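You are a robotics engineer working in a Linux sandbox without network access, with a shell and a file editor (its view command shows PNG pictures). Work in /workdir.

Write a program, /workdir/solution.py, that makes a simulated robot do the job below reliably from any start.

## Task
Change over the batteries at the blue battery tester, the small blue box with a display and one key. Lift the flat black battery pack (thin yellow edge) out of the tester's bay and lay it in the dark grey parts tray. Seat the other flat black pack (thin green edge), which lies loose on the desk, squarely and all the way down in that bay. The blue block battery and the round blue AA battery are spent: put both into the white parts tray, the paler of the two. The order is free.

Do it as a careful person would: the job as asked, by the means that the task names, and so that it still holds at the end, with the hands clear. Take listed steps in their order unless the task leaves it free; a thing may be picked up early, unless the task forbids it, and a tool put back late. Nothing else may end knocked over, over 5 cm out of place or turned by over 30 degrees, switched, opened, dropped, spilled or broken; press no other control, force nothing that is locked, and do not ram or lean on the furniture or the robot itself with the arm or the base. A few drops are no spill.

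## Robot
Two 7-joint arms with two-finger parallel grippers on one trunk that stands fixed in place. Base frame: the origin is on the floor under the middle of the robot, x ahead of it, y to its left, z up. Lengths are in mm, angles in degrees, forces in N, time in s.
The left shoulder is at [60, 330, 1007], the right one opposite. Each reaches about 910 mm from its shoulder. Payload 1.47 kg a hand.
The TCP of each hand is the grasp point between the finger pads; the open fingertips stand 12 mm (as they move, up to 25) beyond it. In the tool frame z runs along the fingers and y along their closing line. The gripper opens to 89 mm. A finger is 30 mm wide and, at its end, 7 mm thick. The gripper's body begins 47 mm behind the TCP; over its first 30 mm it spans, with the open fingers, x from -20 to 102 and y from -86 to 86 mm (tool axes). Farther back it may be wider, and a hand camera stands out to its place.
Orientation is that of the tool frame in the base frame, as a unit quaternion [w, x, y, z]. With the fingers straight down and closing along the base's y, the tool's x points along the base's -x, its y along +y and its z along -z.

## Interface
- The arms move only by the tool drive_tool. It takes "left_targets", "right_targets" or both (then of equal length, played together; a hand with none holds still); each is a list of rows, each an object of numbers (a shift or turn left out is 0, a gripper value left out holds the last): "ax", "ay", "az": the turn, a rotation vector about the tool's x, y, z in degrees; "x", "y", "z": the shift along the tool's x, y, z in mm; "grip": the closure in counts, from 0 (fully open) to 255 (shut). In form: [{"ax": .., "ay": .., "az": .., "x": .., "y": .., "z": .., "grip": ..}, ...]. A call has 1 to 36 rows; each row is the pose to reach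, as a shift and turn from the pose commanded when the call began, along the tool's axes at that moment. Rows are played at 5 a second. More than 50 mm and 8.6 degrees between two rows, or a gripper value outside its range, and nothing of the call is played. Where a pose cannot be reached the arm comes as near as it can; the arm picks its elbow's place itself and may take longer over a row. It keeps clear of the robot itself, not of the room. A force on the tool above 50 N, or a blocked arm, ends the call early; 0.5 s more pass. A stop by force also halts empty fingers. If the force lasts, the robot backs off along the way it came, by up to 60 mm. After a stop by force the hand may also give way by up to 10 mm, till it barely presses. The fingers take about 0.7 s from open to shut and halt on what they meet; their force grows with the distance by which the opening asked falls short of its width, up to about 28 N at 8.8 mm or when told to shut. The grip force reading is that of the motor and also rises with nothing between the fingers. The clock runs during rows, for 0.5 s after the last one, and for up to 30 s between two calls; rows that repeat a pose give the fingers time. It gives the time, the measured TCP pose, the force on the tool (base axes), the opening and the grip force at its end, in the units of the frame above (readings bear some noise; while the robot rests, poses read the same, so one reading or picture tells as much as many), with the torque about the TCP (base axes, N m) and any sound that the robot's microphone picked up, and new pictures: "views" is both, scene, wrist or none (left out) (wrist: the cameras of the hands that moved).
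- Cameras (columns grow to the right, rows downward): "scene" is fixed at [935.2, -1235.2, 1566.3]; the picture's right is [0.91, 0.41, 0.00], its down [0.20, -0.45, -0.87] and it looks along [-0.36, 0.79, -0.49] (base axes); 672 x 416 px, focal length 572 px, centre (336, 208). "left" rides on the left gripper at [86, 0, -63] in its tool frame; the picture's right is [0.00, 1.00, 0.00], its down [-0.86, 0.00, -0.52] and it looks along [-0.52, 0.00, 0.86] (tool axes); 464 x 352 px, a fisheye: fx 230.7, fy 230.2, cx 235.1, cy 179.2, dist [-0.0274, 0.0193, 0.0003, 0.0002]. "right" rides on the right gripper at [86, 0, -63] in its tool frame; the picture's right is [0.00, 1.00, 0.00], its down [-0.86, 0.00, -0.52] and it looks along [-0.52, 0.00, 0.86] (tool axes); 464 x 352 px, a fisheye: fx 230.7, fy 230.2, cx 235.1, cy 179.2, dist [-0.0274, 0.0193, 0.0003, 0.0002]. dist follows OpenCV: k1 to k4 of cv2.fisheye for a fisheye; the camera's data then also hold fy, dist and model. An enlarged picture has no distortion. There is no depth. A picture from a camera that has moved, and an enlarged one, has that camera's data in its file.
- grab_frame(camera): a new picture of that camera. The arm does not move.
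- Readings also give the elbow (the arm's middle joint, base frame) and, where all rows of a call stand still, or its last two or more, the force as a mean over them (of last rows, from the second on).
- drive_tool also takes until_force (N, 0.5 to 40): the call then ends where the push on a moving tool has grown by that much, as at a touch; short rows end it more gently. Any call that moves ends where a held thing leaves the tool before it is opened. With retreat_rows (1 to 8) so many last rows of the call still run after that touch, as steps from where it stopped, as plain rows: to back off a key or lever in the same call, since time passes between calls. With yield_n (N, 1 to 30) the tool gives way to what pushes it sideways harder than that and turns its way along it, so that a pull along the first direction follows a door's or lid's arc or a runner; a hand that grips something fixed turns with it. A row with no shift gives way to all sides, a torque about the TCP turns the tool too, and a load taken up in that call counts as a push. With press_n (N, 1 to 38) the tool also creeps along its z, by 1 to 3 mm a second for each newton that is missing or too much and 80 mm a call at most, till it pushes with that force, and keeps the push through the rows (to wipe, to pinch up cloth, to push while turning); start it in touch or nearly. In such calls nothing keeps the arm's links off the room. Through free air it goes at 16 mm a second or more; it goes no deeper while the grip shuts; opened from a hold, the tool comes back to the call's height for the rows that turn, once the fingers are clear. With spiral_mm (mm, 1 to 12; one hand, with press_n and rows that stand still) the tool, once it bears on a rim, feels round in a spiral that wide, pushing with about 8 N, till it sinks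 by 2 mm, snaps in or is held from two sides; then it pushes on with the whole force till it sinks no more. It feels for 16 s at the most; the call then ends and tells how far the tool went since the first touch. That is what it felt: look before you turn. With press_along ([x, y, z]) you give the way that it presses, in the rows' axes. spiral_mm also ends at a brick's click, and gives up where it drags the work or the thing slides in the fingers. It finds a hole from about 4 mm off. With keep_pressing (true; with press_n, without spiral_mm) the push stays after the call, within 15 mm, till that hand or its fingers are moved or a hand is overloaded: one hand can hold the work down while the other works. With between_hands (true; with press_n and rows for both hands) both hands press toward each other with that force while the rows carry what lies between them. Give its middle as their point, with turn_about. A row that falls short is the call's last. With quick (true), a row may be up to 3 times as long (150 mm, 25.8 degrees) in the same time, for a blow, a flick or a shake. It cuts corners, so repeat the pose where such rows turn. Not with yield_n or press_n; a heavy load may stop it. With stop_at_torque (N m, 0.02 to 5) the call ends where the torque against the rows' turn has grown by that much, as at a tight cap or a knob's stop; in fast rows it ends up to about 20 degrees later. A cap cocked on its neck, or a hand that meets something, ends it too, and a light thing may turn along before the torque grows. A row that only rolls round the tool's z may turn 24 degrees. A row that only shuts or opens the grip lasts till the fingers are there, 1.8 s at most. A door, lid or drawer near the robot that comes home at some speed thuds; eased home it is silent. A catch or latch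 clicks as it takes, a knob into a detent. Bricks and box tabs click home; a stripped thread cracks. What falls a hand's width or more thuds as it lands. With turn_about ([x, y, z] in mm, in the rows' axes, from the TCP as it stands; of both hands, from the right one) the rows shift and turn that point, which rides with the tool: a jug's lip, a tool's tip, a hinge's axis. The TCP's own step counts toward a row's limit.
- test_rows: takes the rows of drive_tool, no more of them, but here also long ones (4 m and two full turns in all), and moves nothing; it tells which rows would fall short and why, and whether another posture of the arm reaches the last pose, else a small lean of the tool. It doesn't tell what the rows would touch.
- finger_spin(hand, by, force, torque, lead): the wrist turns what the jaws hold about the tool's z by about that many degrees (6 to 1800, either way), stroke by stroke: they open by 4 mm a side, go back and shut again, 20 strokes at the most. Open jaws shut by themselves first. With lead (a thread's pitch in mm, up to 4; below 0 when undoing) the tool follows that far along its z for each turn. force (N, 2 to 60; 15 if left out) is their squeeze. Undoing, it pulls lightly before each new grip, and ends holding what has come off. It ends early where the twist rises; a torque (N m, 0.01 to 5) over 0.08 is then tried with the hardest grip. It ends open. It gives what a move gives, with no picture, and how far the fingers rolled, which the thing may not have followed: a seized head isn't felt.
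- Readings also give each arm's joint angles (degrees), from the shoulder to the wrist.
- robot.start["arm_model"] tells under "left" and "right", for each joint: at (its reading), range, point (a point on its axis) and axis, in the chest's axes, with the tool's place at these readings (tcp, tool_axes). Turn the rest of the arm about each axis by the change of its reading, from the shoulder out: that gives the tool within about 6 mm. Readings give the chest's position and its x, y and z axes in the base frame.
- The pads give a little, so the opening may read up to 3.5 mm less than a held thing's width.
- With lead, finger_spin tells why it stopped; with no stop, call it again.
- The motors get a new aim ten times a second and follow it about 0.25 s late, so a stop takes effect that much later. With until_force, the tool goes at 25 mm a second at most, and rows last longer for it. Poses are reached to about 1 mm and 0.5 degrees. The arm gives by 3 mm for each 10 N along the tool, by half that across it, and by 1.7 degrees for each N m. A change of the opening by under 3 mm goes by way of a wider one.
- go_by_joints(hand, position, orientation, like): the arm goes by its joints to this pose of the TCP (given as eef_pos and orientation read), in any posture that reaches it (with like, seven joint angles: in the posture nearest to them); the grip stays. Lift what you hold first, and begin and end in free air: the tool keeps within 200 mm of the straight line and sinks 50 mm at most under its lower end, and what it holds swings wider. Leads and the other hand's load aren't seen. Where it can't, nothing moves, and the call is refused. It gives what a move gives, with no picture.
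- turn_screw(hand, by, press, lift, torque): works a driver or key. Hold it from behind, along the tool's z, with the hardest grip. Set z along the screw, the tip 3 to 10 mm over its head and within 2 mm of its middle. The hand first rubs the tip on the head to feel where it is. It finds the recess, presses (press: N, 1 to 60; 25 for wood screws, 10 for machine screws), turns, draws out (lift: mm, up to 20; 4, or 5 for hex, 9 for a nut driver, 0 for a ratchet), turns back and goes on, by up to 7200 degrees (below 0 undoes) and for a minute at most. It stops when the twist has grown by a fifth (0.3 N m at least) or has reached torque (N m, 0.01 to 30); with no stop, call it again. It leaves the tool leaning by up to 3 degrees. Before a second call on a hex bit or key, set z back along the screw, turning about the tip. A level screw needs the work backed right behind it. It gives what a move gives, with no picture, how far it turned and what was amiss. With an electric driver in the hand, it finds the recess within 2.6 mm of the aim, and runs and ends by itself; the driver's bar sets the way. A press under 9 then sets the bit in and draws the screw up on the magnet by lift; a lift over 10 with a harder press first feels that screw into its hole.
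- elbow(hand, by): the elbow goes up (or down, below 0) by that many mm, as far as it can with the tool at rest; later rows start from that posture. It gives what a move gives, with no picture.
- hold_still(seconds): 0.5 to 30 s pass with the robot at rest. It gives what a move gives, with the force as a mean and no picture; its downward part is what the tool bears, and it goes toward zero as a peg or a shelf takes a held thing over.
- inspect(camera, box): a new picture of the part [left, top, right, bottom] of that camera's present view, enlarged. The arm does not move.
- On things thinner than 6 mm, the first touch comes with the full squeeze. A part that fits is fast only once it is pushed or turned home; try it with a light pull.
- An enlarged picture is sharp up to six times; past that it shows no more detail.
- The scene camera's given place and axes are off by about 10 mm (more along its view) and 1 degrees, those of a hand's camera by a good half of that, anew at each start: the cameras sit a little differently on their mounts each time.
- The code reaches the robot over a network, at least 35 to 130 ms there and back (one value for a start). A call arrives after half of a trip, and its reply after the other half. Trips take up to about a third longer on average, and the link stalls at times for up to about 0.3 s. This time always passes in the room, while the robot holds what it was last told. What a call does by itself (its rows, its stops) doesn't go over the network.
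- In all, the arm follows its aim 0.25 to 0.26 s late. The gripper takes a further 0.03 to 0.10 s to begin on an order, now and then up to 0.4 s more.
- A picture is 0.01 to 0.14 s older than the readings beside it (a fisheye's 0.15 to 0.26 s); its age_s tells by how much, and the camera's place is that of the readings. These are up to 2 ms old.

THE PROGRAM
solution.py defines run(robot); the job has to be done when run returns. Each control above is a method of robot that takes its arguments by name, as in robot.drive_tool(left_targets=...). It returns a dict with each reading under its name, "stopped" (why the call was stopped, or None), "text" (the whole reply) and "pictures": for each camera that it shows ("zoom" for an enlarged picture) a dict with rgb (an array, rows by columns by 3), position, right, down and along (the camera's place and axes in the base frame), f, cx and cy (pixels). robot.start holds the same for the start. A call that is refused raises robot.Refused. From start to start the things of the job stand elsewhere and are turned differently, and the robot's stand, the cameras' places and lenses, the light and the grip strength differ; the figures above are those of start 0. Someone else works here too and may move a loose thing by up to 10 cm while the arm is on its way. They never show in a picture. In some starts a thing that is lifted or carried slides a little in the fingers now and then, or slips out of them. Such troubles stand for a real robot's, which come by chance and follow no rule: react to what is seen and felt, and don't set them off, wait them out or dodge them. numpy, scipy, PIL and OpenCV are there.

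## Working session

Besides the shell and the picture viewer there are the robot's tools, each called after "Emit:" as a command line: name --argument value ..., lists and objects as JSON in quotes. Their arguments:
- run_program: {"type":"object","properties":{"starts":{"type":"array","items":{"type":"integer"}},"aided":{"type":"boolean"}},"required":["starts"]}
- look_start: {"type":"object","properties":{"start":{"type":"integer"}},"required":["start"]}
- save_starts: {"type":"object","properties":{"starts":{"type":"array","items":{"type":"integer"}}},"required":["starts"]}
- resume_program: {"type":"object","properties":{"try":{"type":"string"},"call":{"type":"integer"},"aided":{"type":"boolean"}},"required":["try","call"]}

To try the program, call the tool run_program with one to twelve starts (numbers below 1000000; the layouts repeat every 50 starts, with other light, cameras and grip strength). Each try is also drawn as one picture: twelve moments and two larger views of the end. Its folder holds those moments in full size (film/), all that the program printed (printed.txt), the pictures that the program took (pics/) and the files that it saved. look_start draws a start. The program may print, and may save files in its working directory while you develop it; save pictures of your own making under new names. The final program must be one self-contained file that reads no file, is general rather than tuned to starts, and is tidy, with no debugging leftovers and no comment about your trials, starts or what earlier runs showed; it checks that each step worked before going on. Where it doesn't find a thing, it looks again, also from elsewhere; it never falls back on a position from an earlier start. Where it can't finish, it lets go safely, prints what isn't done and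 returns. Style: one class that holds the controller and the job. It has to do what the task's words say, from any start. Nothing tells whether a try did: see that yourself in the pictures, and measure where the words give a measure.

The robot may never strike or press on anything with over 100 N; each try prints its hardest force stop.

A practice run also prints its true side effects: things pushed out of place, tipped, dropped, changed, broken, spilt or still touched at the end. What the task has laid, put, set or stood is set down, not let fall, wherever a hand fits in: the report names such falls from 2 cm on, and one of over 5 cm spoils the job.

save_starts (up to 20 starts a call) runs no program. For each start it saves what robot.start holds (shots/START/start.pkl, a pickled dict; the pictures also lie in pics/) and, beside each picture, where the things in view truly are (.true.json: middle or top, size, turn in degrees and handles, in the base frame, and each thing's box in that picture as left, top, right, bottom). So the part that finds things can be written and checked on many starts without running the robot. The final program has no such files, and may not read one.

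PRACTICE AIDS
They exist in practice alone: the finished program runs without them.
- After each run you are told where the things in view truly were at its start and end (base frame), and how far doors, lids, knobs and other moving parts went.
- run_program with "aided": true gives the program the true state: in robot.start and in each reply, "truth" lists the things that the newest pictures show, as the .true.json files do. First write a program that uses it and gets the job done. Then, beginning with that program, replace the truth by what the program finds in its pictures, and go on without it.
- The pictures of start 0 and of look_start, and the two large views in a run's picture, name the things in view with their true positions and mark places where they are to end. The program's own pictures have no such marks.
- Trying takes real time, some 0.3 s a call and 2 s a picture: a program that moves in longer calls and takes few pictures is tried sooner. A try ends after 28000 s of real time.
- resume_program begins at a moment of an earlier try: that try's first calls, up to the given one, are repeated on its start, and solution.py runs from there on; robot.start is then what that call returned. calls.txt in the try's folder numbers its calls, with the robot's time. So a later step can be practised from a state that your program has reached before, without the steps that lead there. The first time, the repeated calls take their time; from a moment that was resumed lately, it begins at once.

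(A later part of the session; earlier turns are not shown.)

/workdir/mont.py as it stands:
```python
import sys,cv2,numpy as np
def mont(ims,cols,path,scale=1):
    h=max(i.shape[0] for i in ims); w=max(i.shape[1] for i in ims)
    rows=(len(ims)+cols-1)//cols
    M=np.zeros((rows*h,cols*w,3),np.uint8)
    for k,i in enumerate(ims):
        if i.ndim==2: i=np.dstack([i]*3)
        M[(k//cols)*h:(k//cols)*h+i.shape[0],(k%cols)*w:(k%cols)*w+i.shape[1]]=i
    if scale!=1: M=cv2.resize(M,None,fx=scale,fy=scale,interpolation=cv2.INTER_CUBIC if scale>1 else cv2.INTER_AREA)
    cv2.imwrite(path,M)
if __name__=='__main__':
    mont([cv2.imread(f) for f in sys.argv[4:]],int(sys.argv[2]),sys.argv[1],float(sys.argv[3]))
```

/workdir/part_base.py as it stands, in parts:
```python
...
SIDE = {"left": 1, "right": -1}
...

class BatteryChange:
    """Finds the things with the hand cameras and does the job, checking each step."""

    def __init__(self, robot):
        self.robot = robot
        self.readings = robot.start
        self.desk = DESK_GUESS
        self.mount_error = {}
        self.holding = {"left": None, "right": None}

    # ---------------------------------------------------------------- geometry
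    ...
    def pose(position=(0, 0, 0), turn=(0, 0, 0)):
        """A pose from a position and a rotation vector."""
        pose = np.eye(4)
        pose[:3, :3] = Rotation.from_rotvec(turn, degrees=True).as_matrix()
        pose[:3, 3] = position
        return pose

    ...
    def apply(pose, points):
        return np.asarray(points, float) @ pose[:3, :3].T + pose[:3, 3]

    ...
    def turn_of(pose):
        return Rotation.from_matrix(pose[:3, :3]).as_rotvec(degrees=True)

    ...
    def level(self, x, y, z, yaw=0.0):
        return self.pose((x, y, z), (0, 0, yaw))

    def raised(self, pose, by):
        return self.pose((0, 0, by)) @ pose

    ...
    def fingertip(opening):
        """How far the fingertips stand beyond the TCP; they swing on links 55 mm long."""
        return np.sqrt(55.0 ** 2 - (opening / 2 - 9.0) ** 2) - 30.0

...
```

View /workdir/v/a.png

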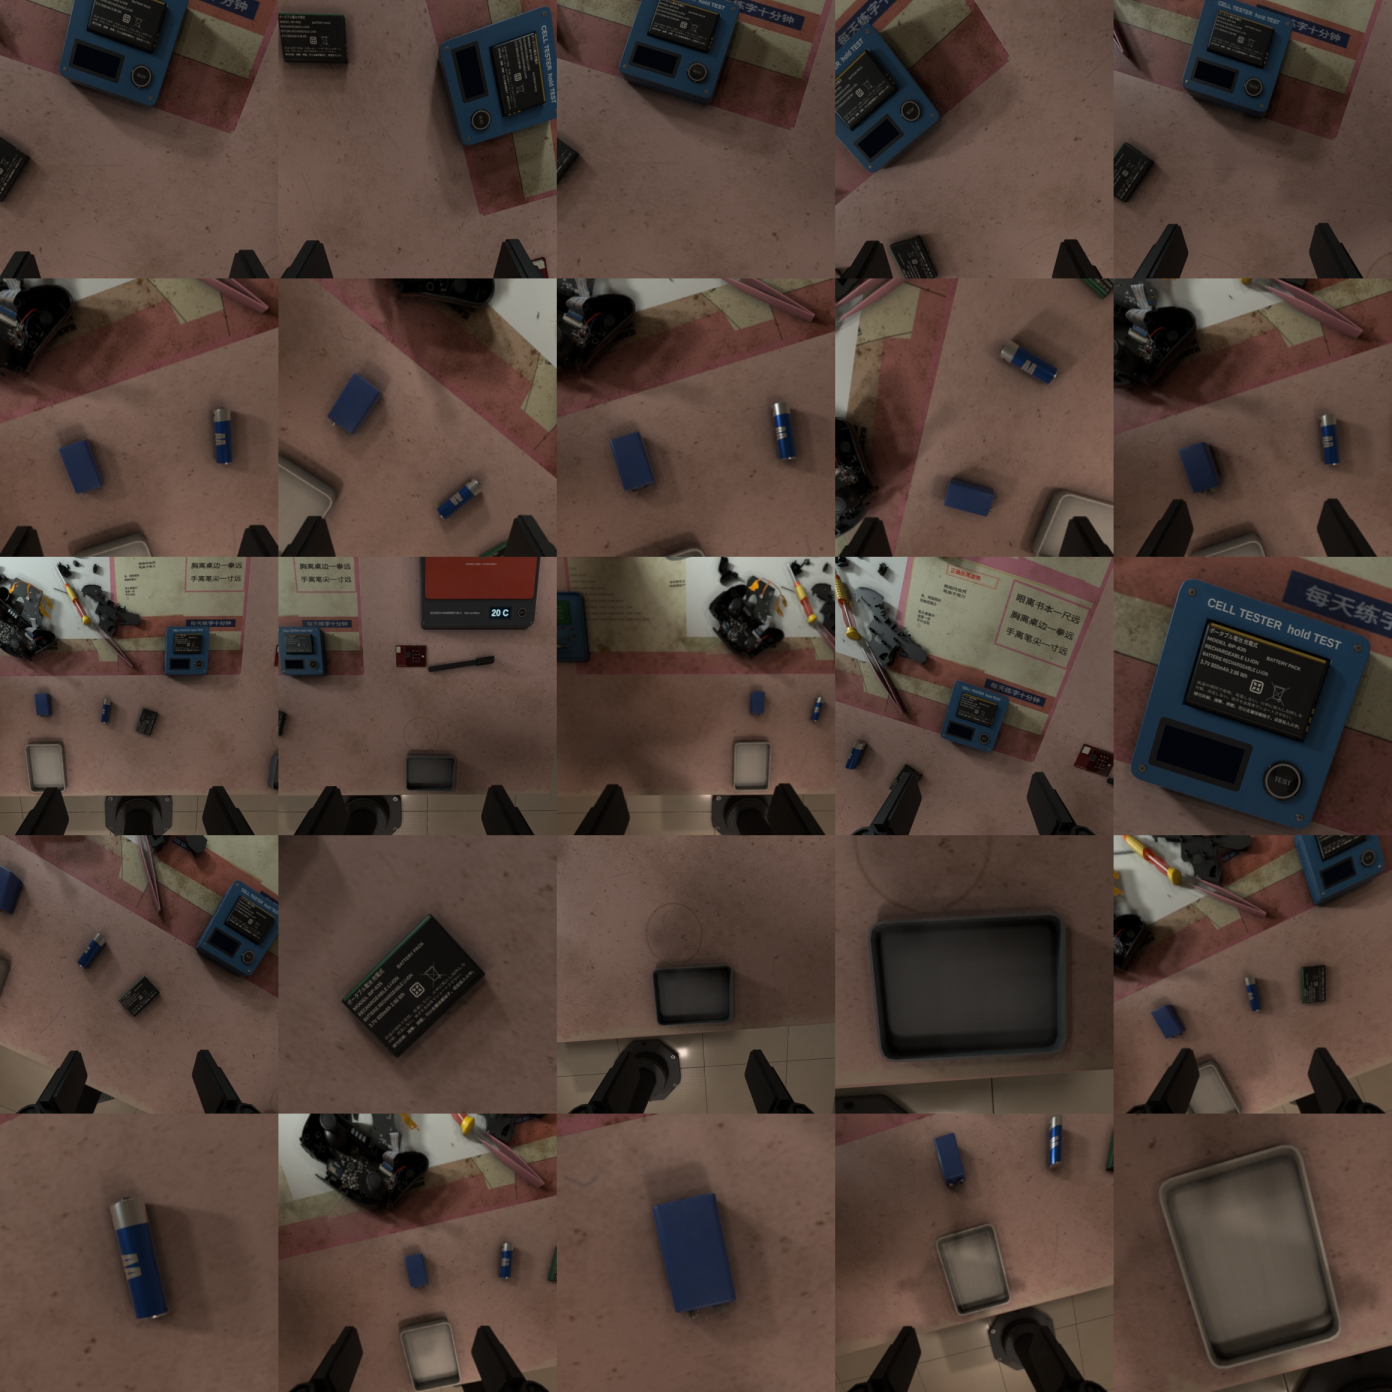

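Emit:
run_program --starts '[72,80,88,91,96,98,106,113,131,149]' --aided true

```text
start 72: the program ran to its end; ended at 80 s after 73 calls; force stops 0; side effects: none; picture: runs/009_start72/film.png
truly, at the start (base frame, mm): yellow-edged battery pack middle [832.0, -100.0, 767.0], turned -90.0 degrees; grey parts tray top [573.0, -398.0, 751.0], turned -146.0 degrees; green-edged battery pack middle [568.0, -300.0, 753.0], turned -171.0 degrees; battery tester bay top [832.0, -100.0, 764.0], turned -90.0 degrees; block battery middle [716.0, 200.0, 759.0], turned -90.0 degrees; white parts tray top [724.0, 349.0, 751.0], turned 77.0 degrees; aa battery middle [701.0, -11.0, 757.0], turned -29.0 degrees; parts tray middle [573.0, -398.0, 758.0], turned -146.0 degrees
truly, at the end (base frame, mm): yellow-edged battery pack middle [832.0, -100.0, 767.0], turned -90.0 degrees; grey parts tray top [573.0, -398.0, 751.0], turned -146.0 degrees; green-edged battery pack middle [568.0, -300.0, 753.0], turned -171.0 degrees; battery tester bay top [832.0, -100.0, 764.0], turned -90.0 degrees; block battery middle [716.0, 200.0, 759.0], turned -90.0 degrees; white parts tray top [724.0, 349.0, 751.0], turned 77.0 degrees; aa battery middle [701.0, -11.0, 757.0], turned -29.0 degrees; parts tray middle [573.0, -398.0, 758.0], turned -146.0 degrees
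truly, parts that move: test key slides from 0 (shut) to 2 (open) mm: -0 at the start, -0 to -0 on the way, -0 at the end; tweezer leg turns from 0 (shut) to 4 (open) degrees: -0 at the start, -0 to -0 on the way, -0 at the end; swivel cap turns from 0 (shut) to 360 (open) degrees: -0 at the start, -0 to -0 on the way, -0 at the end; thumb stick turns from 0 (shut) to 20 (open) degrees: 0 at the start, 0 to 0 on the way, 0 at the end; ribbon cable turns from 0 (shut) to 50 (open) degrees: 0.1 at the start, 0.1 to 0.1 on the way, 0.1 at the end; ribbon loop turns from 0 (shut) to 50 (open) degrees: -0 at the start, -0 to -0 on the way, -0 at the end; heat key slides from 0 (shut) to 2 (open) mm: -0 at the start, -0 to -0 on the way, -0 at the end; top pedestal drawer slides from 0 (shut) to 455 (open) mm: 0 at the start, 0 to 0 on the way, 0 at the end

start 80: the program ran to its end; ended at 87 s after 73 calls; force stops 0; side effects: none; picture: runs/009_start80/film.png
truly, at the start (base frame, mm): yellow-edged battery pack middle [782.0, -150.0, 767.0], turned -90.0 degrees; grey parts tray top [547.0, -434.0, 751.0], turned 64.0 degrees; green-edged battery pack middle [671.0, -364.0, 753.0], turned 7.0 degrees; battery tester bay top [782.0, -150.0, 764.0], turned -90.0 degrees; block battery middle [666.0, 150.0, 759.0], turned -90.0 degrees; white parts tray top [564.0, 3.0, 751.0], turned -73.0 degrees; aa battery middle [664.0, -64.0, 757.0], turned -29.0 degrees; parts tray middle [564.0, 3.0, 758.0], turned -73.0 degrees; parts tray middle [547.0, -434.0, 758.0], turned 64.0 degrees
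truly, at the end (base frame, mm): yellow-edged battery pack middle [782.0, -150.0, 767.0], turned -90.0 degrees; grey parts tray top [547.0, -434.0, 751.0], turned 64.0 degrees; green-edged battery pack middle [671.0, -364.0, 753.0], turned 7.0 degrees; battery tester bay top [782.0, -150.0, 764.0], turned -90.0 degrees; block battery middle [666.0, 150.0, 759.0], turned -90.0 degrees; white parts tray top [564.0, 3.0, 751.0], turned -73.0 degrees; aa battery middle [664.0, -64.0, 757.0], turned -29.0 degrees; parts tray middle [547.0, -434.0, 758.0], turned 64.0 degrees; antistatic brush middle [748.0, -474.0, 758.0], turned -82.0 degrees
truly, parts that move: test key slides from 0 (shut) to 2 (open) mm: -0 at the start, -0 to -0 on the way, -0 at the end; tweezer leg turns from 0 (shut) to 4 (open) degrees: -0 at the start, -0 to -0 on the way, -0 at the end; swivel cap turns from 0 (shut) to 360 (open) degrees: -0 at the start, -0 to -0 on the way, -0 at the end; thumb stick turns from 0 (shut) to 20 (open) degrees: 0 at the start, 0 to 0 on the way, 0 at the end; flex contact pad turns from 0 (shut) to 50 (open) degrees: 2.1 at the start, 2.1 to 2.1 on the way, 2.1 at the end; ribbon cable turns from 0 (shut) to 50 (open) degrees: 0.1 at the start, 0.1 to 0.1 on the way, 0.1 at the end; ribbon loop turns from 0 (shut) to 50 (open) degrees: -0 at the start, -0 to -0 on the way, -0 at the end; top pedestal drawer slides from 0 (shut) to 455 (open) mm: 0 at the start, 0 to 0 on the way, 0 at the end

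start 88: the program ran to its end; ended at 83 s after 73 calls; force stops 0; side effects: none; picture: runs/009_start88/film.png
truly, at the start (base frame, mm): yellow-edged battery pack middle [832.0, -50.0, 767.0], turned -90.0 degrees; grey parts tray top [665.0, -329.0, 751.0], turned 89.0 degrees; green-edged battery pack middle [725.0, 37.0, 753.0], turned 112.0 degrees; battery tester bay top [832.0, -50.0, 764.0], turned -90.0 degrees; block battery middle [716.0, 250.0, 759.0], turned -90.0 degrees; white parts tray top [604.0, 410.0, 751.0], turned 39.0 degrees; aa battery middle [729.0, 126.0, 757.0], turned -132.0 degrees; parts tray middle [604.0, 410.0, 758.0], turned 39.0 degrees; parts tray middle [665.0, -329.0, 758.0], turned 89.0 degrees; thumb stick middle [826.0, 276.0, 781.0], turned to 0.0 degrees (shut 0.0, open 20.0); pair of tweezers middle [832.0, 101.0, 755.0], turned -134.0 degrees
truly, at the end (base frame, mm): yellow-edged battery pack middle [832.0, -50.0, 767.0], turned -90.0 degrees; grey parts tray top [665.0, -329.0, 751.0], turned 89.0 degrees; green-edged battery pack middle [725.0, 37.0, 753.0], turned 112.0 degrees; battery tester bay top [832.0, -50.0, 764.0], turned -90.0 degrees; block battery middle [716.0, 250.0, 759.0], turned -90.0 degrees; white parts tray top [604.0, 410.0, 751.0], turned 39.0 degrees; aa battery middle [729.0, 126.0, 757.0], turned -132.0 degrees; parts tray middle [604.0, 410.0, 758.0], turned 39.0 degrees; parts tray middle [665.0, -329.0, 758.0], turned 89.0 degrees
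truly, parts that move: thumb stick turns from 0 (shut) to 20 (open) degrees: 0 at the start, 0 to 0 on the way, 0 at the end; test key slides from 0 (shut) to 2 (open) mm: -0 at the start, -0 to -0 on the way, -0 at the end; tweezer leg turns from 0 (shut) to 4 (open) degrees: -0 at the start, -0 to -0 on the way, -0 at the end; top pedestal drawer slides from 0 (shut) to 455 (open) mm: 0 at the start, 0 to 0 on the way, 0 at the end; swivel cap turns from 0 (shut) to 360 (open) degrees: -0 at the start, -0 to -0 on the way, -0 at the end; heat key slides from 0 (shut) to 2 (open) mm: -0 at the start, -0 to -0 on the way, -0 at the end; ribbon cable turns from 0 (shut) to 50 (open) degrees: 0.1 at the start, 0.1 to 0.1 on the way, 0.1 at the end; ribbon loop turns from 0 (shut) to 50 (open) degrees: -0 at the start, -0 to -0 on the way, -0 at the end

start 91: the program ran to its end; ended at 87 s after 73 calls; force stops 0; side effects: none; picture: runs/009_start91/film.png
truly, at the start (base frame, mm): yellow-edged battery pack middle [732.0, -150.0, 767.0], turned -90.0 degrees; grey parts tray top [548.0, -164.0, 751.0], turned -8.0 degrees; green-edged battery pack middle [450.0, -258.0, 753.0], turned 117.0 degrees; battery tester bay top [732.0, -150.0, 764.0], turned -90.0 degrees; block battery middle [616.0, 150.0, 759.0], turned -90.0 degrees; white parts tray top [458.0, 12.0, 751.0], turned -179.0 degrees; aa battery middle [635.0, -43.0, 757.0], turned -17.0 degrees; parts tray middle [548.0, -164.0, 758.0], turned -8.0 degrees; test key middle [695.0, -174.0, 768.0], slid to -0.0 (shut 0.0, open 2.0); red circuit board middle [715.0, -370.0, 753.0], turned -90.0 degrees; battery tester middle [720.0, -150.0, 759.0], turned -90.0 degrees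; parts tray middle [458.0, 12.0, 758.0], turned -179.0 degrees; antistatic brush middle [698.0, -474.0, 758.0], turned -82.0 degrees; tweezer leg middle [728.0, -12.0, 755.0], turned to -0.0 degrees (shut 0.0, open 4.0); pair of tweezers middle [732.0, 1.0, 755.0], turned -134.0 degrees; thumb stick middle [726.0, 176.0, 781.0], turned to 0.0 degrees (shut 0.0, open 20.0)
truly, at the end (base frame, mm): yellow-edged battery pack middle [732.0, -150.0, 767.0], turned -90.0 degrees; grey parts tray top [548.0, -164.0, 751.0], turned -8.0 degrees; green-edged battery pack middle [450.0, -258.0, 753.0], turned 117.0 degrees; battery tester bay top [732.0, -150.0, 764.0], turned -90.0 degrees; block battery middle [616.0, 150.0, 759.0], turned -90.0 degrees; white parts tray top [458.0, 12.0, 751.0], turned -179.0 degrees; aa battery middle [635.0, -43.0, 757.0], turned -17.0 degrees; antistatic brush middle [698.0, -474.0, 758.0], turned -82.0 degrees; cordless soldering iron middle [728.0, 617.0, 762.0], turned -90.0 degrees
truly, parts that move: test key slides from 0 (shut) to 2 (open) mm: -0 at the start, -0 to -0 on the way, -0 at the end; tweezer leg turns from 0 (shut) to 4 (open) degrees: -0 at the start, -0 to -0 on the way, -0 at the end; thumb stick turns from 0 (shut) to 20 (open) degrees: 0 at the start, 0 to 0 on the way, 0 at the end; swivel cap turns from 0 (shut) to 360 (open) degrees: -0 at the start, -0 to -0 on the way, -0 at the end; ribbon cable turns from 0 (shut) to 50 (open) degrees: 0.1 at the start, 0.1 to 0.1 on the way, 0.1 at the end; heat key slides from 0 (shut) to 2 (open) mm: -0 at the start, -0 to -0 on the way, -0 at the end; thumb stick turns from 0 (shut) to 20 (open) degrees: 0 at the start, 0 to 0 on the way, 0 at the end; ribbon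 loop turns from 0 (shut) to 50 (open) degrees: -0 at the start, -0 to -0 on the way, -0 at the end

start 96: the program ran to its end; ended at 88 s after 73 calls; force stops 0; side effects: none; picture: runs/009_start96/film.png
truly, at the start (base frame, mm): yellow-edged battery pack middle [832.0, -50.0, 767.0], turned -90.0 degrees; grey parts tray top [679.0, -400.0, 751.0], turned -134.0 degrees; green-edged battery pack middle [664.0, -240.0, 753.0], turned -62.0 degrees; battery tester bay top [832.0, -50.0, 764.0], turned -90.0 degrees; block battery middle [716.0, 250.0, 759.0], turned -90.0 degrees; white parts tray top [646.0, 361.0, 751.0], turned -47.0 degrees; aa battery middle [749.0, 139.0, 757.0], turned 87.0 degrees; parts tray middle [646.0, 361.0, 758.0], turned -47.0 degrees; test key middle [795.0, -74.0, 768.0], slid to -0.0 (shut 0.0, open 2.0); parts tray middle [679.0, -400.0, 758.0], turned -134.0 degrees
truly, at the end (base frame, mm): yellow-edged battery pack middle [832.0, -50.0, 767.0], turned -90.0 degrees; grey parts tray top [679.0, -400.0, 751.0], turned -134.0 degrees; green-edged battery pack middle [664.0, -240.0, 753.0], turned -62.0 degrees; battery tester bay top [832.0, -50.0, 764.0], turned -90.0 degrees; block battery middle [716.0, 250.0, 759.0], turned -90.0 degrees; white parts tray top [646.0, 361.0, 751.0], turned -47.0 degrees; aa battery middle [749.0, 139.0, 757.0], turned 87.0 degrees; parts tray middle [646.0, 361.0, 758.0], turned -47.0 degrees; parts tray middle [679.0, -400.0, 758.0], turned -134.0 degrees
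truly, parts that move: test key slides from 0 (shut) to 2 (open) mm: -0 at the start, -0 to -0 on the way, -0 at the end; tweezer leg turns from 0 (shut) to 4 (open) degrees: -0 at the start, -0 to -0 on the way, -0 at the end; swivel cap turns from 0 (shut) to 360 (open) degrees: -0 at the start, -0 to -0 on the way, -0 at the end; top pedestal drawer slides from 0 (shut) to 455 (open) mm: 0 at the start, 0 to 0 on the way, 0 at the end; heat key slides from 0 (shut) to 2 (open) mm: -0 at the start, -0 to -0 on the way, -0 at the end; flex contact pad turns from 0 (shut) to 50 (open) degrees: 2.1 at the start, 2.1 to 2.1 on the way, 2.1 at the end; thumb stick turns from 0 (shut) to 20 (open) degrees: 0 at the start, 0 to 0 on the way, 0 at the end; ribbon cable turns from 0 (shut) to 50 (open) degrees: 0.1 at the start, 0.1 to 0.1 on the way, 0.1 at the end

start 98: the program ran to its end; ended at 82 s after 73 calls; force stops 0; side effects: none; picture: runs/009_start98/film.png
truly, at the start (base frame, mm): yellow-edged battery pack middle [832.0, -150.0, 767.0], turned -90.0 degrees; grey parts tray top [639.0, -90.0, 751.0], turned -79.0 degrees; green-edged battery pack middle [554.0, -364.0, 753.0], turned -138.0 degrees; battery tester bay top [832.0, -150.0, 764.0], turned -90.0 degrees; block battery middle [716.0, 150.0, 759.0], turned -90.0 degrees; white parts tray top [569.0, 39.0, 751.0], turned -162.0 degrees; aa battery middle [732.0, -84.0, 757.0], turned 133.0 degrees; parts tray middle [569.0, 39.0, 758.0], turned -162.0 degrees; parts tray middle [639.0, -90.0, 758.0], turned -79.0 degrees; red circuit board middle [815.0, -370.0, 753.0], turned -90.0 degrees; antistatic brush middle [798.0, -474.0, 758.0], turned -82.0 degrees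; test key middle [795.0, -174.0, 768.0], slid to -0.0 (shut 0.0, open 2.0); battery tester middle [820.0, -150.0, 759.0], turned -90.0 degrees
truly, at the end (base frame, mm): yellow-edged battery pack middle [832.0, -150.0, 767.0], turned -90.0 degrees; grey parts tray top [639.0, -90.0, 751.0], turned -79.0 degrees; green-edged battery pack middle [554.0, -364.0, 753.0], turned -138.0 degrees; battery tester bay top [832.0, -150.0, 764.0], turned -90.0 degrees; block battery middle [716.0, 150.0, 759.0], turned -90.0 degrees; white parts tray top [569.0, 39.0, 751.0], turned -162.0 degrees; aa battery middle [732.0, -84.0, 757.0], turned 133.0 degrees
truly, parts that move: test key slides from 0 (shut) to 2 (open) mm: -0 at the start, -0 to -0 on the way, -0 at the end; tweezer leg turns from 0 (shut) to 4 (open) degrees: -0 at the start, -0 to -0 on the way, -0 at the end; swivel cap turns from 0 (shut) to 360 (open) degrees: -0 at the start, -0 to -0 on the way, -0 at the end; thumb stick turns from 0 (shut) to 20 (open) degrees: 0 at the start, 0 to 0 on the way, 0 at the end; ribbon loop turns from 0 (shut) to 50 (open) degrees: -0 at the start, -0 to -0 on the way, -0 at the end; ribbon cable turns from 0 (shut) to 50 (open) degrees: 0.1 at the start, 0.1 to 0.1 on the way, 0.1 at the end; thumb stick turns from 0 (shut) to 20 (open) degrees: 0 at the start, 0 to 0 on the way, 0 at the end; thumb stick turns from 0 (shut) to 20 (open) degrees: 0 at the start, 0 to 0 on the way, 0 at the end

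start 106: the program ran to its end; ended at 80 s after 73 calls; force stops 0; side effects: none; picture: runs/009_start106/film.png
truly, at the start (base frame, mm): yellow-edged battery pack middle [732.0, -100.0, 767.0], turned -90.0 degrees; grey parts tray top [466.0, -105.0, 751.0], turned -73.0 degrees; green-edged battery pack middle [520.0, -243.0, 753.0], turned -173.0 degrees; battery tester bay top [732.0, -100.0, 764.0], turned -90.0 degrees; block battery middle [616.0, 200.0, 759.0], turned -90.0 degrees; white parts tray top [597.0, 342.0, 751.0], turned -59.0 degrees; aa battery middle [619.0, -19.0, 757.0], turned -150.0 degrees; parts tray middle [466.0, -105.0, 758.0], turned -73.0 degrees; parts tray middle [597.0, 342.0, 758.0], turned -59.0 degrees; thumb stick middle [726.0, 226.0, 781.0], turned to 0.0 degrees (shut 0.0, open 20.0); test key middle [695.0, -124.0, 768.0], slid to -0.0 (shut 0.0, open 2.0); pair of tweezers middle [732.0, 51.0, 755.0], turned -134.0 degrees; tweezer leg middle [728.0, 38.0, 755.0], turned to -0.0 degrees (shut 0.0, open 4.0); ribbon loop middle [771.0, 194.0, 776.0], turned to -0.0 degrees (shut 0.0, open 50.0); battery tester middle [720.0, -100.0, 759.0], turned -90.0 degrees; opened gamepad middle [766.0, 232.0, 764.0], turned -90.0 degrees
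truly, at the end (base frame, mm): yellow-edged battery pack middle [732.0, -100.0, 767.0], turned -90.0 degrees; grey parts tray top [466.0, -105.0, 751.0], turned -73.0 degrees; green-edged battery pack middle [520.0, -243.0, 753.0], turned -173.0 degrees; battery tester bay top [732.0, -100.0, 764.0], turned -90.0 degrees; block battery middle [616.0, 200.0, 759.0], turned -90.0 degrees; white parts tray top [597.0, 342.0, 751.0], turned -59.0 degrees; aa battery middle [619.0, -19.0, 757.0], turned -150.0 degrees; parts tray middle [597.0, 342.0, 758.0], turned -59.0 degrees; antistatic brush middle [698.0, -424.0, 758.0], turned -82.0 degrees
truly, parts that move: thumb stick turns from 0 (shut) to 20 (open) degrees: 0 at the start, 0 to 0 on the way, 0 at the end; test key slides from 0 (shut) to 2 (open) mm: -0 at the start, -0 to -0 on the way, -0 at the end; tweezer leg turns from 0 (shut) to 4 (open) degrees: -0 at the start, -0 to -0 on the way, -0 at the end; ribbon loop turns from 0 (shut) to 50 (open) degrees: -0 at the start, -0 to -0 on the way, -0 at the end; swivel cap turns from 0 (shut) to 360 (open) degrees: -0 at the start, -0 to -0 on the way, -0 at the end; heat key slides from 0 (shut) to 2 (open) mm: -0 at the start, -0 to -0 on the way, -0 at the end; top pedestal drawer slides from 0 (shut) to 455 (open) mm: 0 at the start, 0 to 0 on the way, 0 at the end; thumb stick turns from 0 (shut) to 20 (open) degrees: 0 at the start, 0 to 0 on the way, 0 at the end

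start 113: the program ran to its end; ended at 78 s after 73 calls; force stops 0; side effects: none; picture: runs/009_start113/film.png
truly, at the start (base frame, mm): yellow-edged battery pack middle [782.0, -100.0, 767.0], turned -90.0 degrees; grey parts tray top [544.0, -211.0, 751.0], turned -159.0 degrees; green-edged battery pack middle [694.0, 92.0, 753.0], turned -60.0 degrees; battery tester bay top [782.0, -100.0, 764.0], turned -90.0 degrees; block battery middle [666.0, 200.0, 759.0], turned -90.0 degrees; white parts tray top [584.0, 321.0, 751.0], turned -174.0 degrees; aa battery middle [655.0, -24.0, 757.0], turned 74.0 degrees; parts tray middle [584.0, 321.0, 758.0], turned -174.0 degrees; parts tray middle [544.0, -211.0, 758.0], turned -159.0 degrees; thumb stick middle [776.0, 226.0, 781.0], turned to 0.0 degrees (shut 0.0, open 20.0); test key middle [745.0, -124.0, 768.0], slid to -0.0 (shut 0.0, open 2.0); ribbon cable middle [804.0, 204.0, 773.0], turned to 0.1 degrees (shut 0.0, open 50.0); battery tester middle [770.0, -100.0, 759.0], turned -90.0 degrees; opened gamepad middle [816.0, 232.0, 764.0], turned -90.0 degrees; ribbon loop middle [821.0, 194.0, 776.0], turned to -0.0 degrees (shut 0.0, open 50.0); thumb stick middle [837.0, 258.0, 784.0], turned to 0.0 degrees (shut 0.0, open 20.0)
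truly, at the end (base frame, mm): yellow-edged battery pack middle [782.0, -100.0, 767.0], turned -90.0 degrees; grey parts tray top [544.0, -211.0, 751.0], turned -159.0 degrees; green-edged battery pack middle [694.0, 92.0, 753.0], turned -60.0 degrees; battery tester bay top [782.0, -100.0, 764.0], turned -90.0 degrees; block battery middle [666.0, 200.0, 759.0], turned -90.0 degrees; white parts tray top [584.0, 321.0, 751.0], turned -174.0 degrees; aa battery middle [655.0, -24.0, 757.0], turned 74.0 degrees; parts tray middle [584.0, 321.0, 758.0], turned -174.0 degrees; parts tray middle [544.0, -211.0, 758.0], turned -159.0 degrees
truly, parts that move: thumb stick turns from 0 (shut) to 20 (open) degrees: 0 at the start, 0 to 0 on the way, 0 at the end; test key slides from 0 (shut) to 2 (open) mm: -0 at the start, -0 to -0 on the way, -0 at the end; ribbon cable turns from 0 (shut) to 50 (open) degrees: 0.1 at the start, 0.1 to 0.1 on the way, 0.1 at the end; ribbon loop turns from 0 (shut) to 50 (open) degrees: -0 at the start, -0 to -0 on the way, -0 at the end; thumb stick turns from 0 (shut) to 20 (open) degrees: 0 at the start, 0 to 0 on the way, 0 at the end; tweezer leg turns from 0 (shut) to 4 (open) degrees: -0 at the start, -0 to -0 on the way, -0 at the end; swivel cap turns from 0 (shut) to 360 (open) degrees: -0 at the start, -0 to -0 on the way, -0 at the end; thumb stick turns from 0 (shut) to 20 (open) degrees: 0 at the start, 0 to 0 on the way, 0 at the end

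start 131: the program ran to its end; ended at 82 s after 73 calls; force stops 0; side effects: none; picture: runs/009_start131/film.png
truly, at the start (base frame, mm): yellow-edged battery pack middle [782.0, -50.0, 767.0], turned -90.0 degrees; grey parts tray top [506.0, -42.0, 751.0], turned 13.0 degrees; green-edged battery pack middle [682.0, -187.0, 753.0], turned 177.0 degrees; battery tester bay top [782.0, -50.0, 764.0], turned -90.0 degrees; block battery middle [666.0, 250.0, 759.0], turned -90.0 degrees; white parts tray top [632.0, 136.0, 751.0], turned -11.0 degrees; aa battery middle [693.0, 19.0, 757.0], turned 92.0 degrees; parts tray middle [506.0, -42.0, 758.0], turned 13.0 degrees; parts tray middle [632.0, 136.0, 758.0], turned -11.0 degrees; test key middle [745.0, -74.0, 768.0], slid to -0.0 (shut 0.0, open 2.0); thumb stick middle [776.0, 276.0, 781.0], turned to 0.0 degrees (shut 0.0, open 20.0); pair of tweezers middle [782.0, 101.0, 755.0], turned -134.0 degrees; tweezer leg middle [778.0, 88.0, 755.0], turned to -0.0 degrees (shut 0.0, open 4.0); red circuit board middle [765.0, -270.0, 753.0], turned -90.0 degrees; battery tester middle [770.0, -50.0, 759.0], turned -90.0 degrees
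truly, at the end (base frame, mm): yellow-edged battery pack middle [782.0, -50.0, 767.0], turned -90.0 degrees; grey parts tray top [506.0, -42.0, 751.0], turned 13.0 degrees; green-edged battery pack middle [682.0, -187.0, 753.0], turned 177.0 degrees; battery tester bay top [782.0, -50.0, 764.0], turned -90.0 degrees; block battery middle [666.0, 250.0, 759.0], turned -90.0 degrees; white parts tray top [632.0, 136.0, 751.0], turned -11.0 degrees; aa battery middle [693.0, 19.0, 757.0], turned 92.0 degrees
truly, parts that move: test key slides from 0 (shut) to 2 (open) mm: -0 at the start, -0 to -0 on the way, -0 at the end; thumb stick turns from 0 (shut) to 20 (open) degrees: 0 at the start, 0 to 0 on the way, 0 at the end; tweezer leg turns from 0 (shut) to 4 (open) degrees: -0 at the start, -0 to -0 on the way, -0 at the end; swivel cap turns from 0 (shut) to 360 (open) degrees: -0 at the start, -0 to -0 on the way, -0 at the end; heat key slides from 0 (shut) to 2 (open) mm: -0 at the start, -0 to -0 on the way, -0 at the end; flex contact pad turns from 0 (shut) to 50 (open) degrees: 2.1 at the start, 2.1 to 2.1 on the way, 2.1 at the end; thumb stick turns from 0 (shut) to 20 (open) degrees: 0 at the start, 0 to 0 on the way, 0 at the end; thumb stick turns from 0 (shut) to 20 (open) degrees: 0 at the start, 0 to 0 on the way, 0 at the end

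start 149: the program ran to its end; ended at 80 s after 73 calls; force stops 0; side effects: none; picture: runs/009_start149/film.png
truly, at the start (base frame, mm): yellow-edged battery pack middle [782.0, -100.0, 767.0], turned -90.0 degrees; grey parts tray top [516.0, -278.0, 751.0], turned -27.0 degrees; green-edged battery pack middle [707.0, -191.0, 753.0], turned 84.0 degrees; battery tester bay top [782.0, -100.0, 764.0], turned -90.0 degrees; block battery middle [666.0, 200.0, 759.0], turned -90.0 degrees; white parts tray top [512.0, 99.0, 751.0], turned -120.0 degrees; aa battery middle [697.0, -24.0, 757.0], turned 171.0 degrees; parts tray middle [512.0, 99.0, 758.0], turned -120.0 degrees; parts tray middle [516.0, -278.0, 758.0], turned -27.0 degrees; test key middle [745.0, -124.0, 768.0], slid to -0.0 (shut 0.0, open 2.0); thumb stick middle [776.0, 226.0, 781.0], turned to 0.0 degrees (shut 0.0, open 20.0); pair of tweezers middle [782.0, 51.0, 755.0], turned -134.0 degrees; battery tester middle [770.0, -100.0, 759.0], turned -90.0 degrees; tweezer leg middle [778.0, 38.0, 755.0], turned to -0.0 degrees (shut 0.0, open 4.0); ribbon cable middle [804.0, 204.0, 773.0], turned to 0.1 degrees (shut 0.0, open 50.0); red circuit board middle [765.0, -320.0, 753.0], turned -90.0 degrees
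truly, at the end (base frame, mm): yellow-edged battery pack middle [782.0, -100.0, 767.0], turned -90.0 degrees; grey parts tray top [516.0, -278.0, 751.0], turned -27.0 degrees; green-edged battery pack middle [707.0, -191.0, 753.0], turned 84.0 degrees; battery tester bay top [782.0, -100.0, 764.0], turned -90.0 degrees; block battery middle [666.0, 200.0, 759.0], turned -90.0 degrees; white parts tray top [512.0, 99.0, 751.0], turned -120.0 degrees; aa battery middle [697.0, -24.0, 757.0], turned 171.0 degrees; parts tray middle [516.0, -278.0, 758.0], turned -27.0 degrees
truly, parts that move: test key slides from 0 (shut) to 2 (open) mm: -0 at the start, -0 to -0 on the way, -0 at the end; thumb stick turns from 0 (shut) to 20 (open) degrees: 0 at the start, 0 to 0 on the way, 0 at the end; tweezer leg turns from 0 (shut) to 4 (open) degrees: -0 at the start, -0 to -0 on the way, -0 at the end; ribbon cable turns from 0 (shut) to 50 (open) degrees: 0.1 at the start, 0.1 to 0.1 on the way, 0.1 at the end; swivel cap turns from 0 (shut) to 360 (open) degrees: -0 at the start, -0 to -0 on the way, -0 at the end; heat key slides from 0 (shut) to 2 (open) mm: -0 at the start, -0 to -0 on the way, -0 at the end; ribbon loop turns from 0 (shut) to 50 (open) degrees: -0 at the start, -0 to -0 on the way, -0 at the end; flex contact pad turns from 0 (shut) to 50 (open) degrees: 2.1 at the start, 2.1 to 2.1 on the way, 2.1 at the end
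```

```bash
cd /workdir
cat > part_vision.py <<'E'

    def project(self, view, points):
        seen = self.apply(np.linalg.inv(view["camera"]), points)
        return view["centre"] + view["f"] * seen[..., :2] / np.maximum(seen[..., 2:], 1.0)

    def unhidden(self, view, spare_held=False):
        """Which pixels are covered neither by the gripper nor by what it holds."""
        clear = np.ones(view["rgb"].shape[:2], np.uint8)
        clear[max(0, int(view["centre"][1] + 0.6 * view["f"])):] = 0
        half, tip = view["opening"] / 2, self.fingertip(view["opening"])
        solids = [(view["tool"], (-width, width), (side * (half - inward), side * (half + outward)), span)
                  for side in (1, -1)
                  for width, inward, outward, span in ((16.5, 1.5, 9, (-20, tip + 1.5)), (17, 1.5, 16, (-20, tip - 14)),
                                                       (21, 6, 36, (-40, tip - 38)))]
        if view["holding"] and not spare_held:
            name, in_hand = view["holding"]
            length, width, height = SIZE[name]
            solids.append((view["tool"] @ in_hand, (-length / 2 - 3, length / 2 + 3),
                           (-width / 2 - 2, width / 2 + 2), (-height - 2, 2)))
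        for frame, *spans in solids:
            corners = np.stack(np.meshgrid(*spans), -1).reshape(-1, 3)
            outline = np.clip(self.project(view, self.apply(frame, corners)), -20000, 20000)
            cv2.fillConvexPoly(clear, cv2.convexHull(outline.astype(np.int32)), 0)
        return clear

    def flatten(self, view, plane, half, pitch, spare_held=False):
        """The picture as it lies on a plane (rows along its x, columns along its y), and where it is valid."""
        count = np.round(np.broadcast_to(half, 2) / pitch).astype(int)
        x, y = np.meshgrid(*(np.arange(-n, n + 1) * pitch for n in count), indexing="ij")
        pixels = self.project(view, self.apply(plane, np.dstack([x, y, 0 * x]))).astype(np.float32)
        shrink = pitch * view["f"] / np.linalg.norm(plane[:3, 3] - view["camera"][:3, 3])
        rgb = cv2.GaussianBlur(view["rgb"].astype(np.float32), (0, 0), max(0.3, 0.4 * shrink))
        return (cv2.remap(rgb, pixels, None, cv2.INTER_LINEAR, borderMode=cv2.BORDER_REPLICATE),
                cv2.remap(self.unhidden(view, spare_held), pixels, None, cv2.INTER_NEAREST))

    @staticmethod
    def on_plane(cells, shape, pitch):
        """The place on its plane of each (row, column) of a flattened picture."""
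        cells = np.atleast_2d(cells)
        return np.column_stack([(cells - (np.array(shape[:2]) - 1) / 2) * pitch, np.zeros(len(cells))])

    @staticmethod
    def detail(rgb):
        """The fine pattern of a picture, free of its brightness and of soft shadows."""
        grey = np.sqrt(rgb.mean(axis=2) + 4)
        return cv2.GaussianBlur(grey, (0, 0), 0.8) - cv2.GaussianBlur(grey, (0, 0), 6)

    @staticmethod
    def landmarks(detail, valid, count):
        """Cells of a pattern that can be recognised again."""
        inner = cv2.erode(valid, np.ones((2 * PATCH + 1,) * 2), borderValue=0)
        corners = cv2.goodFeaturesToTrack(detail, count, 0.002, PATCH, mask=inner, blockSize=7)
        return np.zeros((0, 2), int) if corners is None else corners[:, 0, ::-1].astype(int)

    @staticmethod
    def follow(detail, cells, other, valid, radius, least=0.75):
        """Where the patches round these cells lie in the other pattern, which may have a wider margin; else nan."""
        margin = (np.array(other.shape) - detail.shape) // 2
        inner = cv2.erode(valid, np.ones((2 * PATCH + 1,) * 2), borderValue=0)
        found = np.full((len(cells), 2), np.nan)
        for index, (row, column) in enumerate(cells):
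            patch = detail[row - PATCH:row + PATCH + 1, column - PATCH:column + PATCH + 1]
            top, left = np.maximum((row, column) + margin - PATCH - radius, 0)
            bottom, right = (row, column) + margin + PATCH + radius + 1
            fit = cv2.matchTemplate(other[top:bottom, left:right], patch, cv2.TM_CCOEFF_NORMED)
            r, c = np.unravel_index(fit.argmax(), fit.shape)
            inside = 0 < r < fit.shape[0] - 1 and 0 < c < fit.shape[1] - 1
            if inside and fit[r, c] > least and inner[top + r + PATCH, left + c + PATCH]:
                before, after = fit[(r - 1, r), (c, c - 1)], fit[(r + 1, r), (c, c + 1)]
                shift = 0.5 * (before - after) / np.minimum(before + after - 2 * fit[r, c], -1e-6)
                found[index] = (top + r + PATCH, left + c + PATCH) + shift
        return found

    # ---------------------------------------------------------------- calibration

    def fit_mount(self, views, centre):
        """The camera's error on its mount and the desk's height, from marks seen in several views."""
        error, desk, pitch = np.zeros(6), centre[2], 0.5
        for radius in (40, 14):
            plane = self.level(centre[0], centre[1], desk)
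            views = [dict(view, camera=view["given"] @ self.pose(error[:3], error[3:])) for view in views]
            flats = [self.flatten(view, plane, 130, pitch) for view in views]
            details = [self.detail(rgb) for rgb, _ in flats]
            cells = self.landmarks(details[0], flats[0][1], 400)
            rays = []
            for view, detail, (_, valid) in zip(views, details, flats):
                found = self.follow(details[0], cells, detail, valid, radius)
                seen = self.apply(np.linalg.inv(view["camera"]) @ plane, self.on_plane(found, detail.shape, pitch))
                rays.append(seen / np.linalg.norm(seen, axis=1, keepdims=True))
            rays = np.array(rays)
            rays = rays[:, np.isfinite(rays[..., 0]).sum(axis=0) >= len(views) - 1]
            for limit in (3.0, 1.0, 0.5):
                if rays.shape[1] < 25:
                    return None
                error = least_squares(lambda e: np.r_[self.triangulate(views, rays, e)[1].ravel(), 0.01 * e],
                                      error, loss="cauchy", f_scale=limit / 3, max_nfev=30).x
                marks, misses = self.triangulate(views, rays, error)
                good = np.linalg.norm(misses, axis=2).max(axis=0) < limit
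                rays, heights = rays[:, good], marks[good, 2]
            if len(heights) < 25:
                return None
            alike = np.abs(heights[:, None] - heights) < 1.0
            crowd = alike.sum(axis=1)
            floor = heights[crowd >= 0.3 * crowd.max()].min()
            desk = np.median(heights[(heights > floor - 1) & (heights < floor + 3)])
        return self.pose(error[:3], error[3:]), desk

    def triangulate(self, views, rays, error):
        """The marks nearest to their rays (views by marks by 3), and how far each ray misses, as seen from 200 mm."""
        cameras = np.array([view["given"] for view in views]) @ self.pose(error[:3], error[3:])
        seen = np.isfinite(rays[..., :1, None])
        along = np.einsum("vij,vmj->vmi", cameras[:, :3, :3], np.nan_to_num(rays))
        across = (np.eye(3) - along[..., None] * along[..., None, :]) * seen
        origins = cameras[:, None, :3, 3]
        marks = np.linalg.solve(across.sum(axis=0), (across @ origins[..., None]).sum(axis=0))[..., 0]
        offsets = marks - origins
        return marks, 200 * (across @ offsets[..., None])[..., 0] / np.linalg.norm(offsets, axis=2, keepdims=True)
E
python3 - <<'E'
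s=open('/workdir/part_base.py').read()
s=s.replace('''

class BatteryChange''','''
# The things. Each has its origin in the middle of its top; the fingers close along its y.
SIZE = {"tester": (88, 84, 18), "grey tray": (110, 80, 16), "white tray": (110, 80, 16),
        "yellow pack": (35, 53, 7), "green pack": (35, 53, 7), "block battery": (48, 26, 17.5),
        "AA battery": (50, 14.3, 14.3)}
PATCH = 11              # half the side of a matched patch, in cells


class BatteryChange''')
open('/workdir/part_base.py','w').write(s)
E
cat > off.py <<'E'
import pickle,glob,time,sys,os
import numpy as np,cv2
from mont import mont
np.set_printoptions(suppress=True,linewidth=200,precision=2)
src=''.join(open(f).read() for f in ['part_base.py','part_vision.py','part_find.py','part_job.py'] if os.path.exists(f))
exec(compile(src,'core','exec'))
class Fake:
    Refused=KeyError
    def __init__(s,n=1): s.start=pickle.load(open(f'shots/{n%50}/start.pkl','rb'))
def datasets():
    for f in sorted(glob.glob('runs/00[89]_*/data.pkl')):
        yield int(f.split('start')[1].split('/')[0]),pickle.load(open(f,'rb'))
E
cat > t.py <<'E'
from off import *
C={}
for n,D in datasets():
    j=BatteryChange(Fake(n))
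    for h in ('right','left'):
        t=time.time(); r=j.fit_mount(D['cal'][h],[680,140*SIDE[h],750.])
        C[n,h]=r
        print(n,h,None if r is None else (r[0][:3,3],j.turn_of(r[0]),round(r[1],2)),round(time.time()-t,1))
pickle.dump(C,open('cal.pkl','wb'))
E
python3 t.py
```

```text
103 right (array([ 2.3 ,  0.54, -7.32]), array([ 0.13, -0.08,  1.5 ]), np.float64(750.67)) 0.9
103 left (array([-1.07,  2.84, -4.08]), array([0.13, 0.33, 0.21]), np.float64(751.07)) 0.8
65 right (array([ 1.06, -4.75, -5.46]), array([ 0.14, -0.32,  0.92]), np.float64(750.8)) 0.8
65 left (array([1.97, 1.5 , 9.68]), array([-0.12, -1.03,  1.1 ]), np.float64(749.57)) 0.8
106 right (array([-0.04, -4.16,  1.01]), array([-0.84,  0.22,  0.12]), np.float64(750.31)) 0.8
106 left (array([-5.18,  9.08,  3.18]), array([ 0.08,  0.3 , -0.85]), np.float64(750.42)) 0.8
113 right (array([ 5.42, -2.68,  8.42]), array([-0.02, -0.28, -0.04]), np.float64(750.54)) 0.7
113 left (array([-3.12, -0.56, -4.4 ]), array([-0.74, -0.2 ,  0.03]), np.float64(751.27)) 0.8
131 right (array([ 8.16,  3.04, -5.4 ]), array([ 0.05,  0.08, -0.35]), np.float64(751.24)) 0.9
131 left (array([ 2.65, -0.72,  4.86]), array([ 0.04, -0.22, -0.75]), np.float64(749.45)) 0.8
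149 right (array([2.76, 1.68, 3.92]), array([-0.14, -0.71, -0.47]), np.float64(750.59)) 0.8
149 left (array([-3.32,  0.44, 15.72]), array([-0.15,  0.04, -0.48]), np.float64(750.01)) 0.8
72 right (array([-3.94,  3.07, -6.74]), array([-0.29,  0.19,  0.44]), np.float64(749.46)) 0.8
72 left (array([-2.34, -1.05,  3.22]), array([ 0.36, -0.18,  0.14]), np.float64(750.13)) 0.8
80 right (array([-6.37, -0.3 , -2.24]), array([-0.37, -0.21, -0.24]), np.float64(750.28)) 0.8
80 left (array([1.55, 3.15, 1.28]), array([ 0.24,  0.14, -0.74]), np.float64(749.8)) 0.8
88 right (array([-2.85,  4.6 , -2.85]), array([-0.48, -0.04, -0.62]), np.float64(751.22)) 0.8
88 left (array([-2.36, -2.86, -4.95]), array([-0.3 ,  0.21, -0.39]), np.float64(750.74)) 0.8
91 right (array([0.07, 5.53, 6.21]), array([-0.24, -0.7 ,  1.55]), np.float64(750.63)) 0.8
91 left (array([1.34, 2.09, 1.32]), array([-0.26, -0.15, -0.83]), np.float64(749.94)) 0.8
96 right (array([0.95, 0.49, 3.61]), array([-0.01,  0.06, -0.44]), np.float64(750.5)) 0.8
96 left (array([-0.28,  2.4 , -5.92]), array([-0.02, -0.42,  0.81]), np.float64(750.61)) 0.7
98 right (array([ 0.71,  5.75, -0.28]), array([ 0.02, -0.49,  0.37]), np.float64(750.31)) 0.5
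98 left (array([ 5.9 , -6.55,  5.72]), array([-0.18,  0.53, -0.09]), np.float64(750.12)) 0.8
```

```bash
cd /workdir; cat >> off.py <<'E'
TN={'tester':'battery tester bay','grey tray':'grey parts tray','white tray':'white parts tray','green pack':'green-edged battery pack','yellow pack':'yellow-edged battery pack','block battery':'block battery','AA battery':'aa battery'}
def true_pose(j,T,name):
    t=T[TN[name]]; c=np.array(t.get('centre',t.get('top')),float); yaw=t['yaw']
    if name=='tester': return j.level(c[0]-12,c[1],768,yaw+90)
    if 'pack' in name: return j.level(c[0],c[1],c[2]+3.5,yaw+90)
    if 'block' in name: return j.level(c[0],c[1],767.5,yaw+90)
    return j.level(c[0],c[1],750+SIZE[name][2],yaw)
def calibrated():
    C=pickle.load(open('cal.pkl','rb'))
    for n,D in datasets():
        j=BatteryChange(Fake(n))
        for h in ('right','left'): j.mount_error[h]=C[n,h][0]
        j.desk=C[n,'right'][1]; j.desks={h:C[n,h][1] for h in SIDE}
        for v in D['survey']+D['close']+D['cal']['left']+D['cal']['right']: v['camera']=v['given']@j.mount_error[v['hand']]
        yield n,j,D
E
cat > t.py <<'E'
from off import *
ims=[]
names=['tester','green pack','grey tray','AA battery','block battery','white tray']
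for n,j,D in calibrated():
    if n in(72,80,96,106): continue
    for name,v in zip(names,D['close'][1::2]):
        P=true_pose(j,v['truth'],name); half=70 if 'tray' in name else 56 if name=='tester' else 35
        if 'AA' in name: P=j.raised(P,-7)
        f,ok=j.flatten(v,P,half,half/70)
        im=np.clip(f*1.5,0,255).astype(np.uint8)[...,::-1].copy()
        L=np.log(f+6); r=L[...,0]-L[...,1]; b=L[...,2]-L[...,0]
        ims.append(im)
        if 'tray' in name or 'pack' in name: ims.append(np.clip(r*400+80,0,255).astype(np.uint8))
        else: ims.append(np.clip(b*100+100,0,255).astype(np.uint8))
mont(ims,12,'v/a.png',1)
E
python3 t.py
```

```text
(no output)
```

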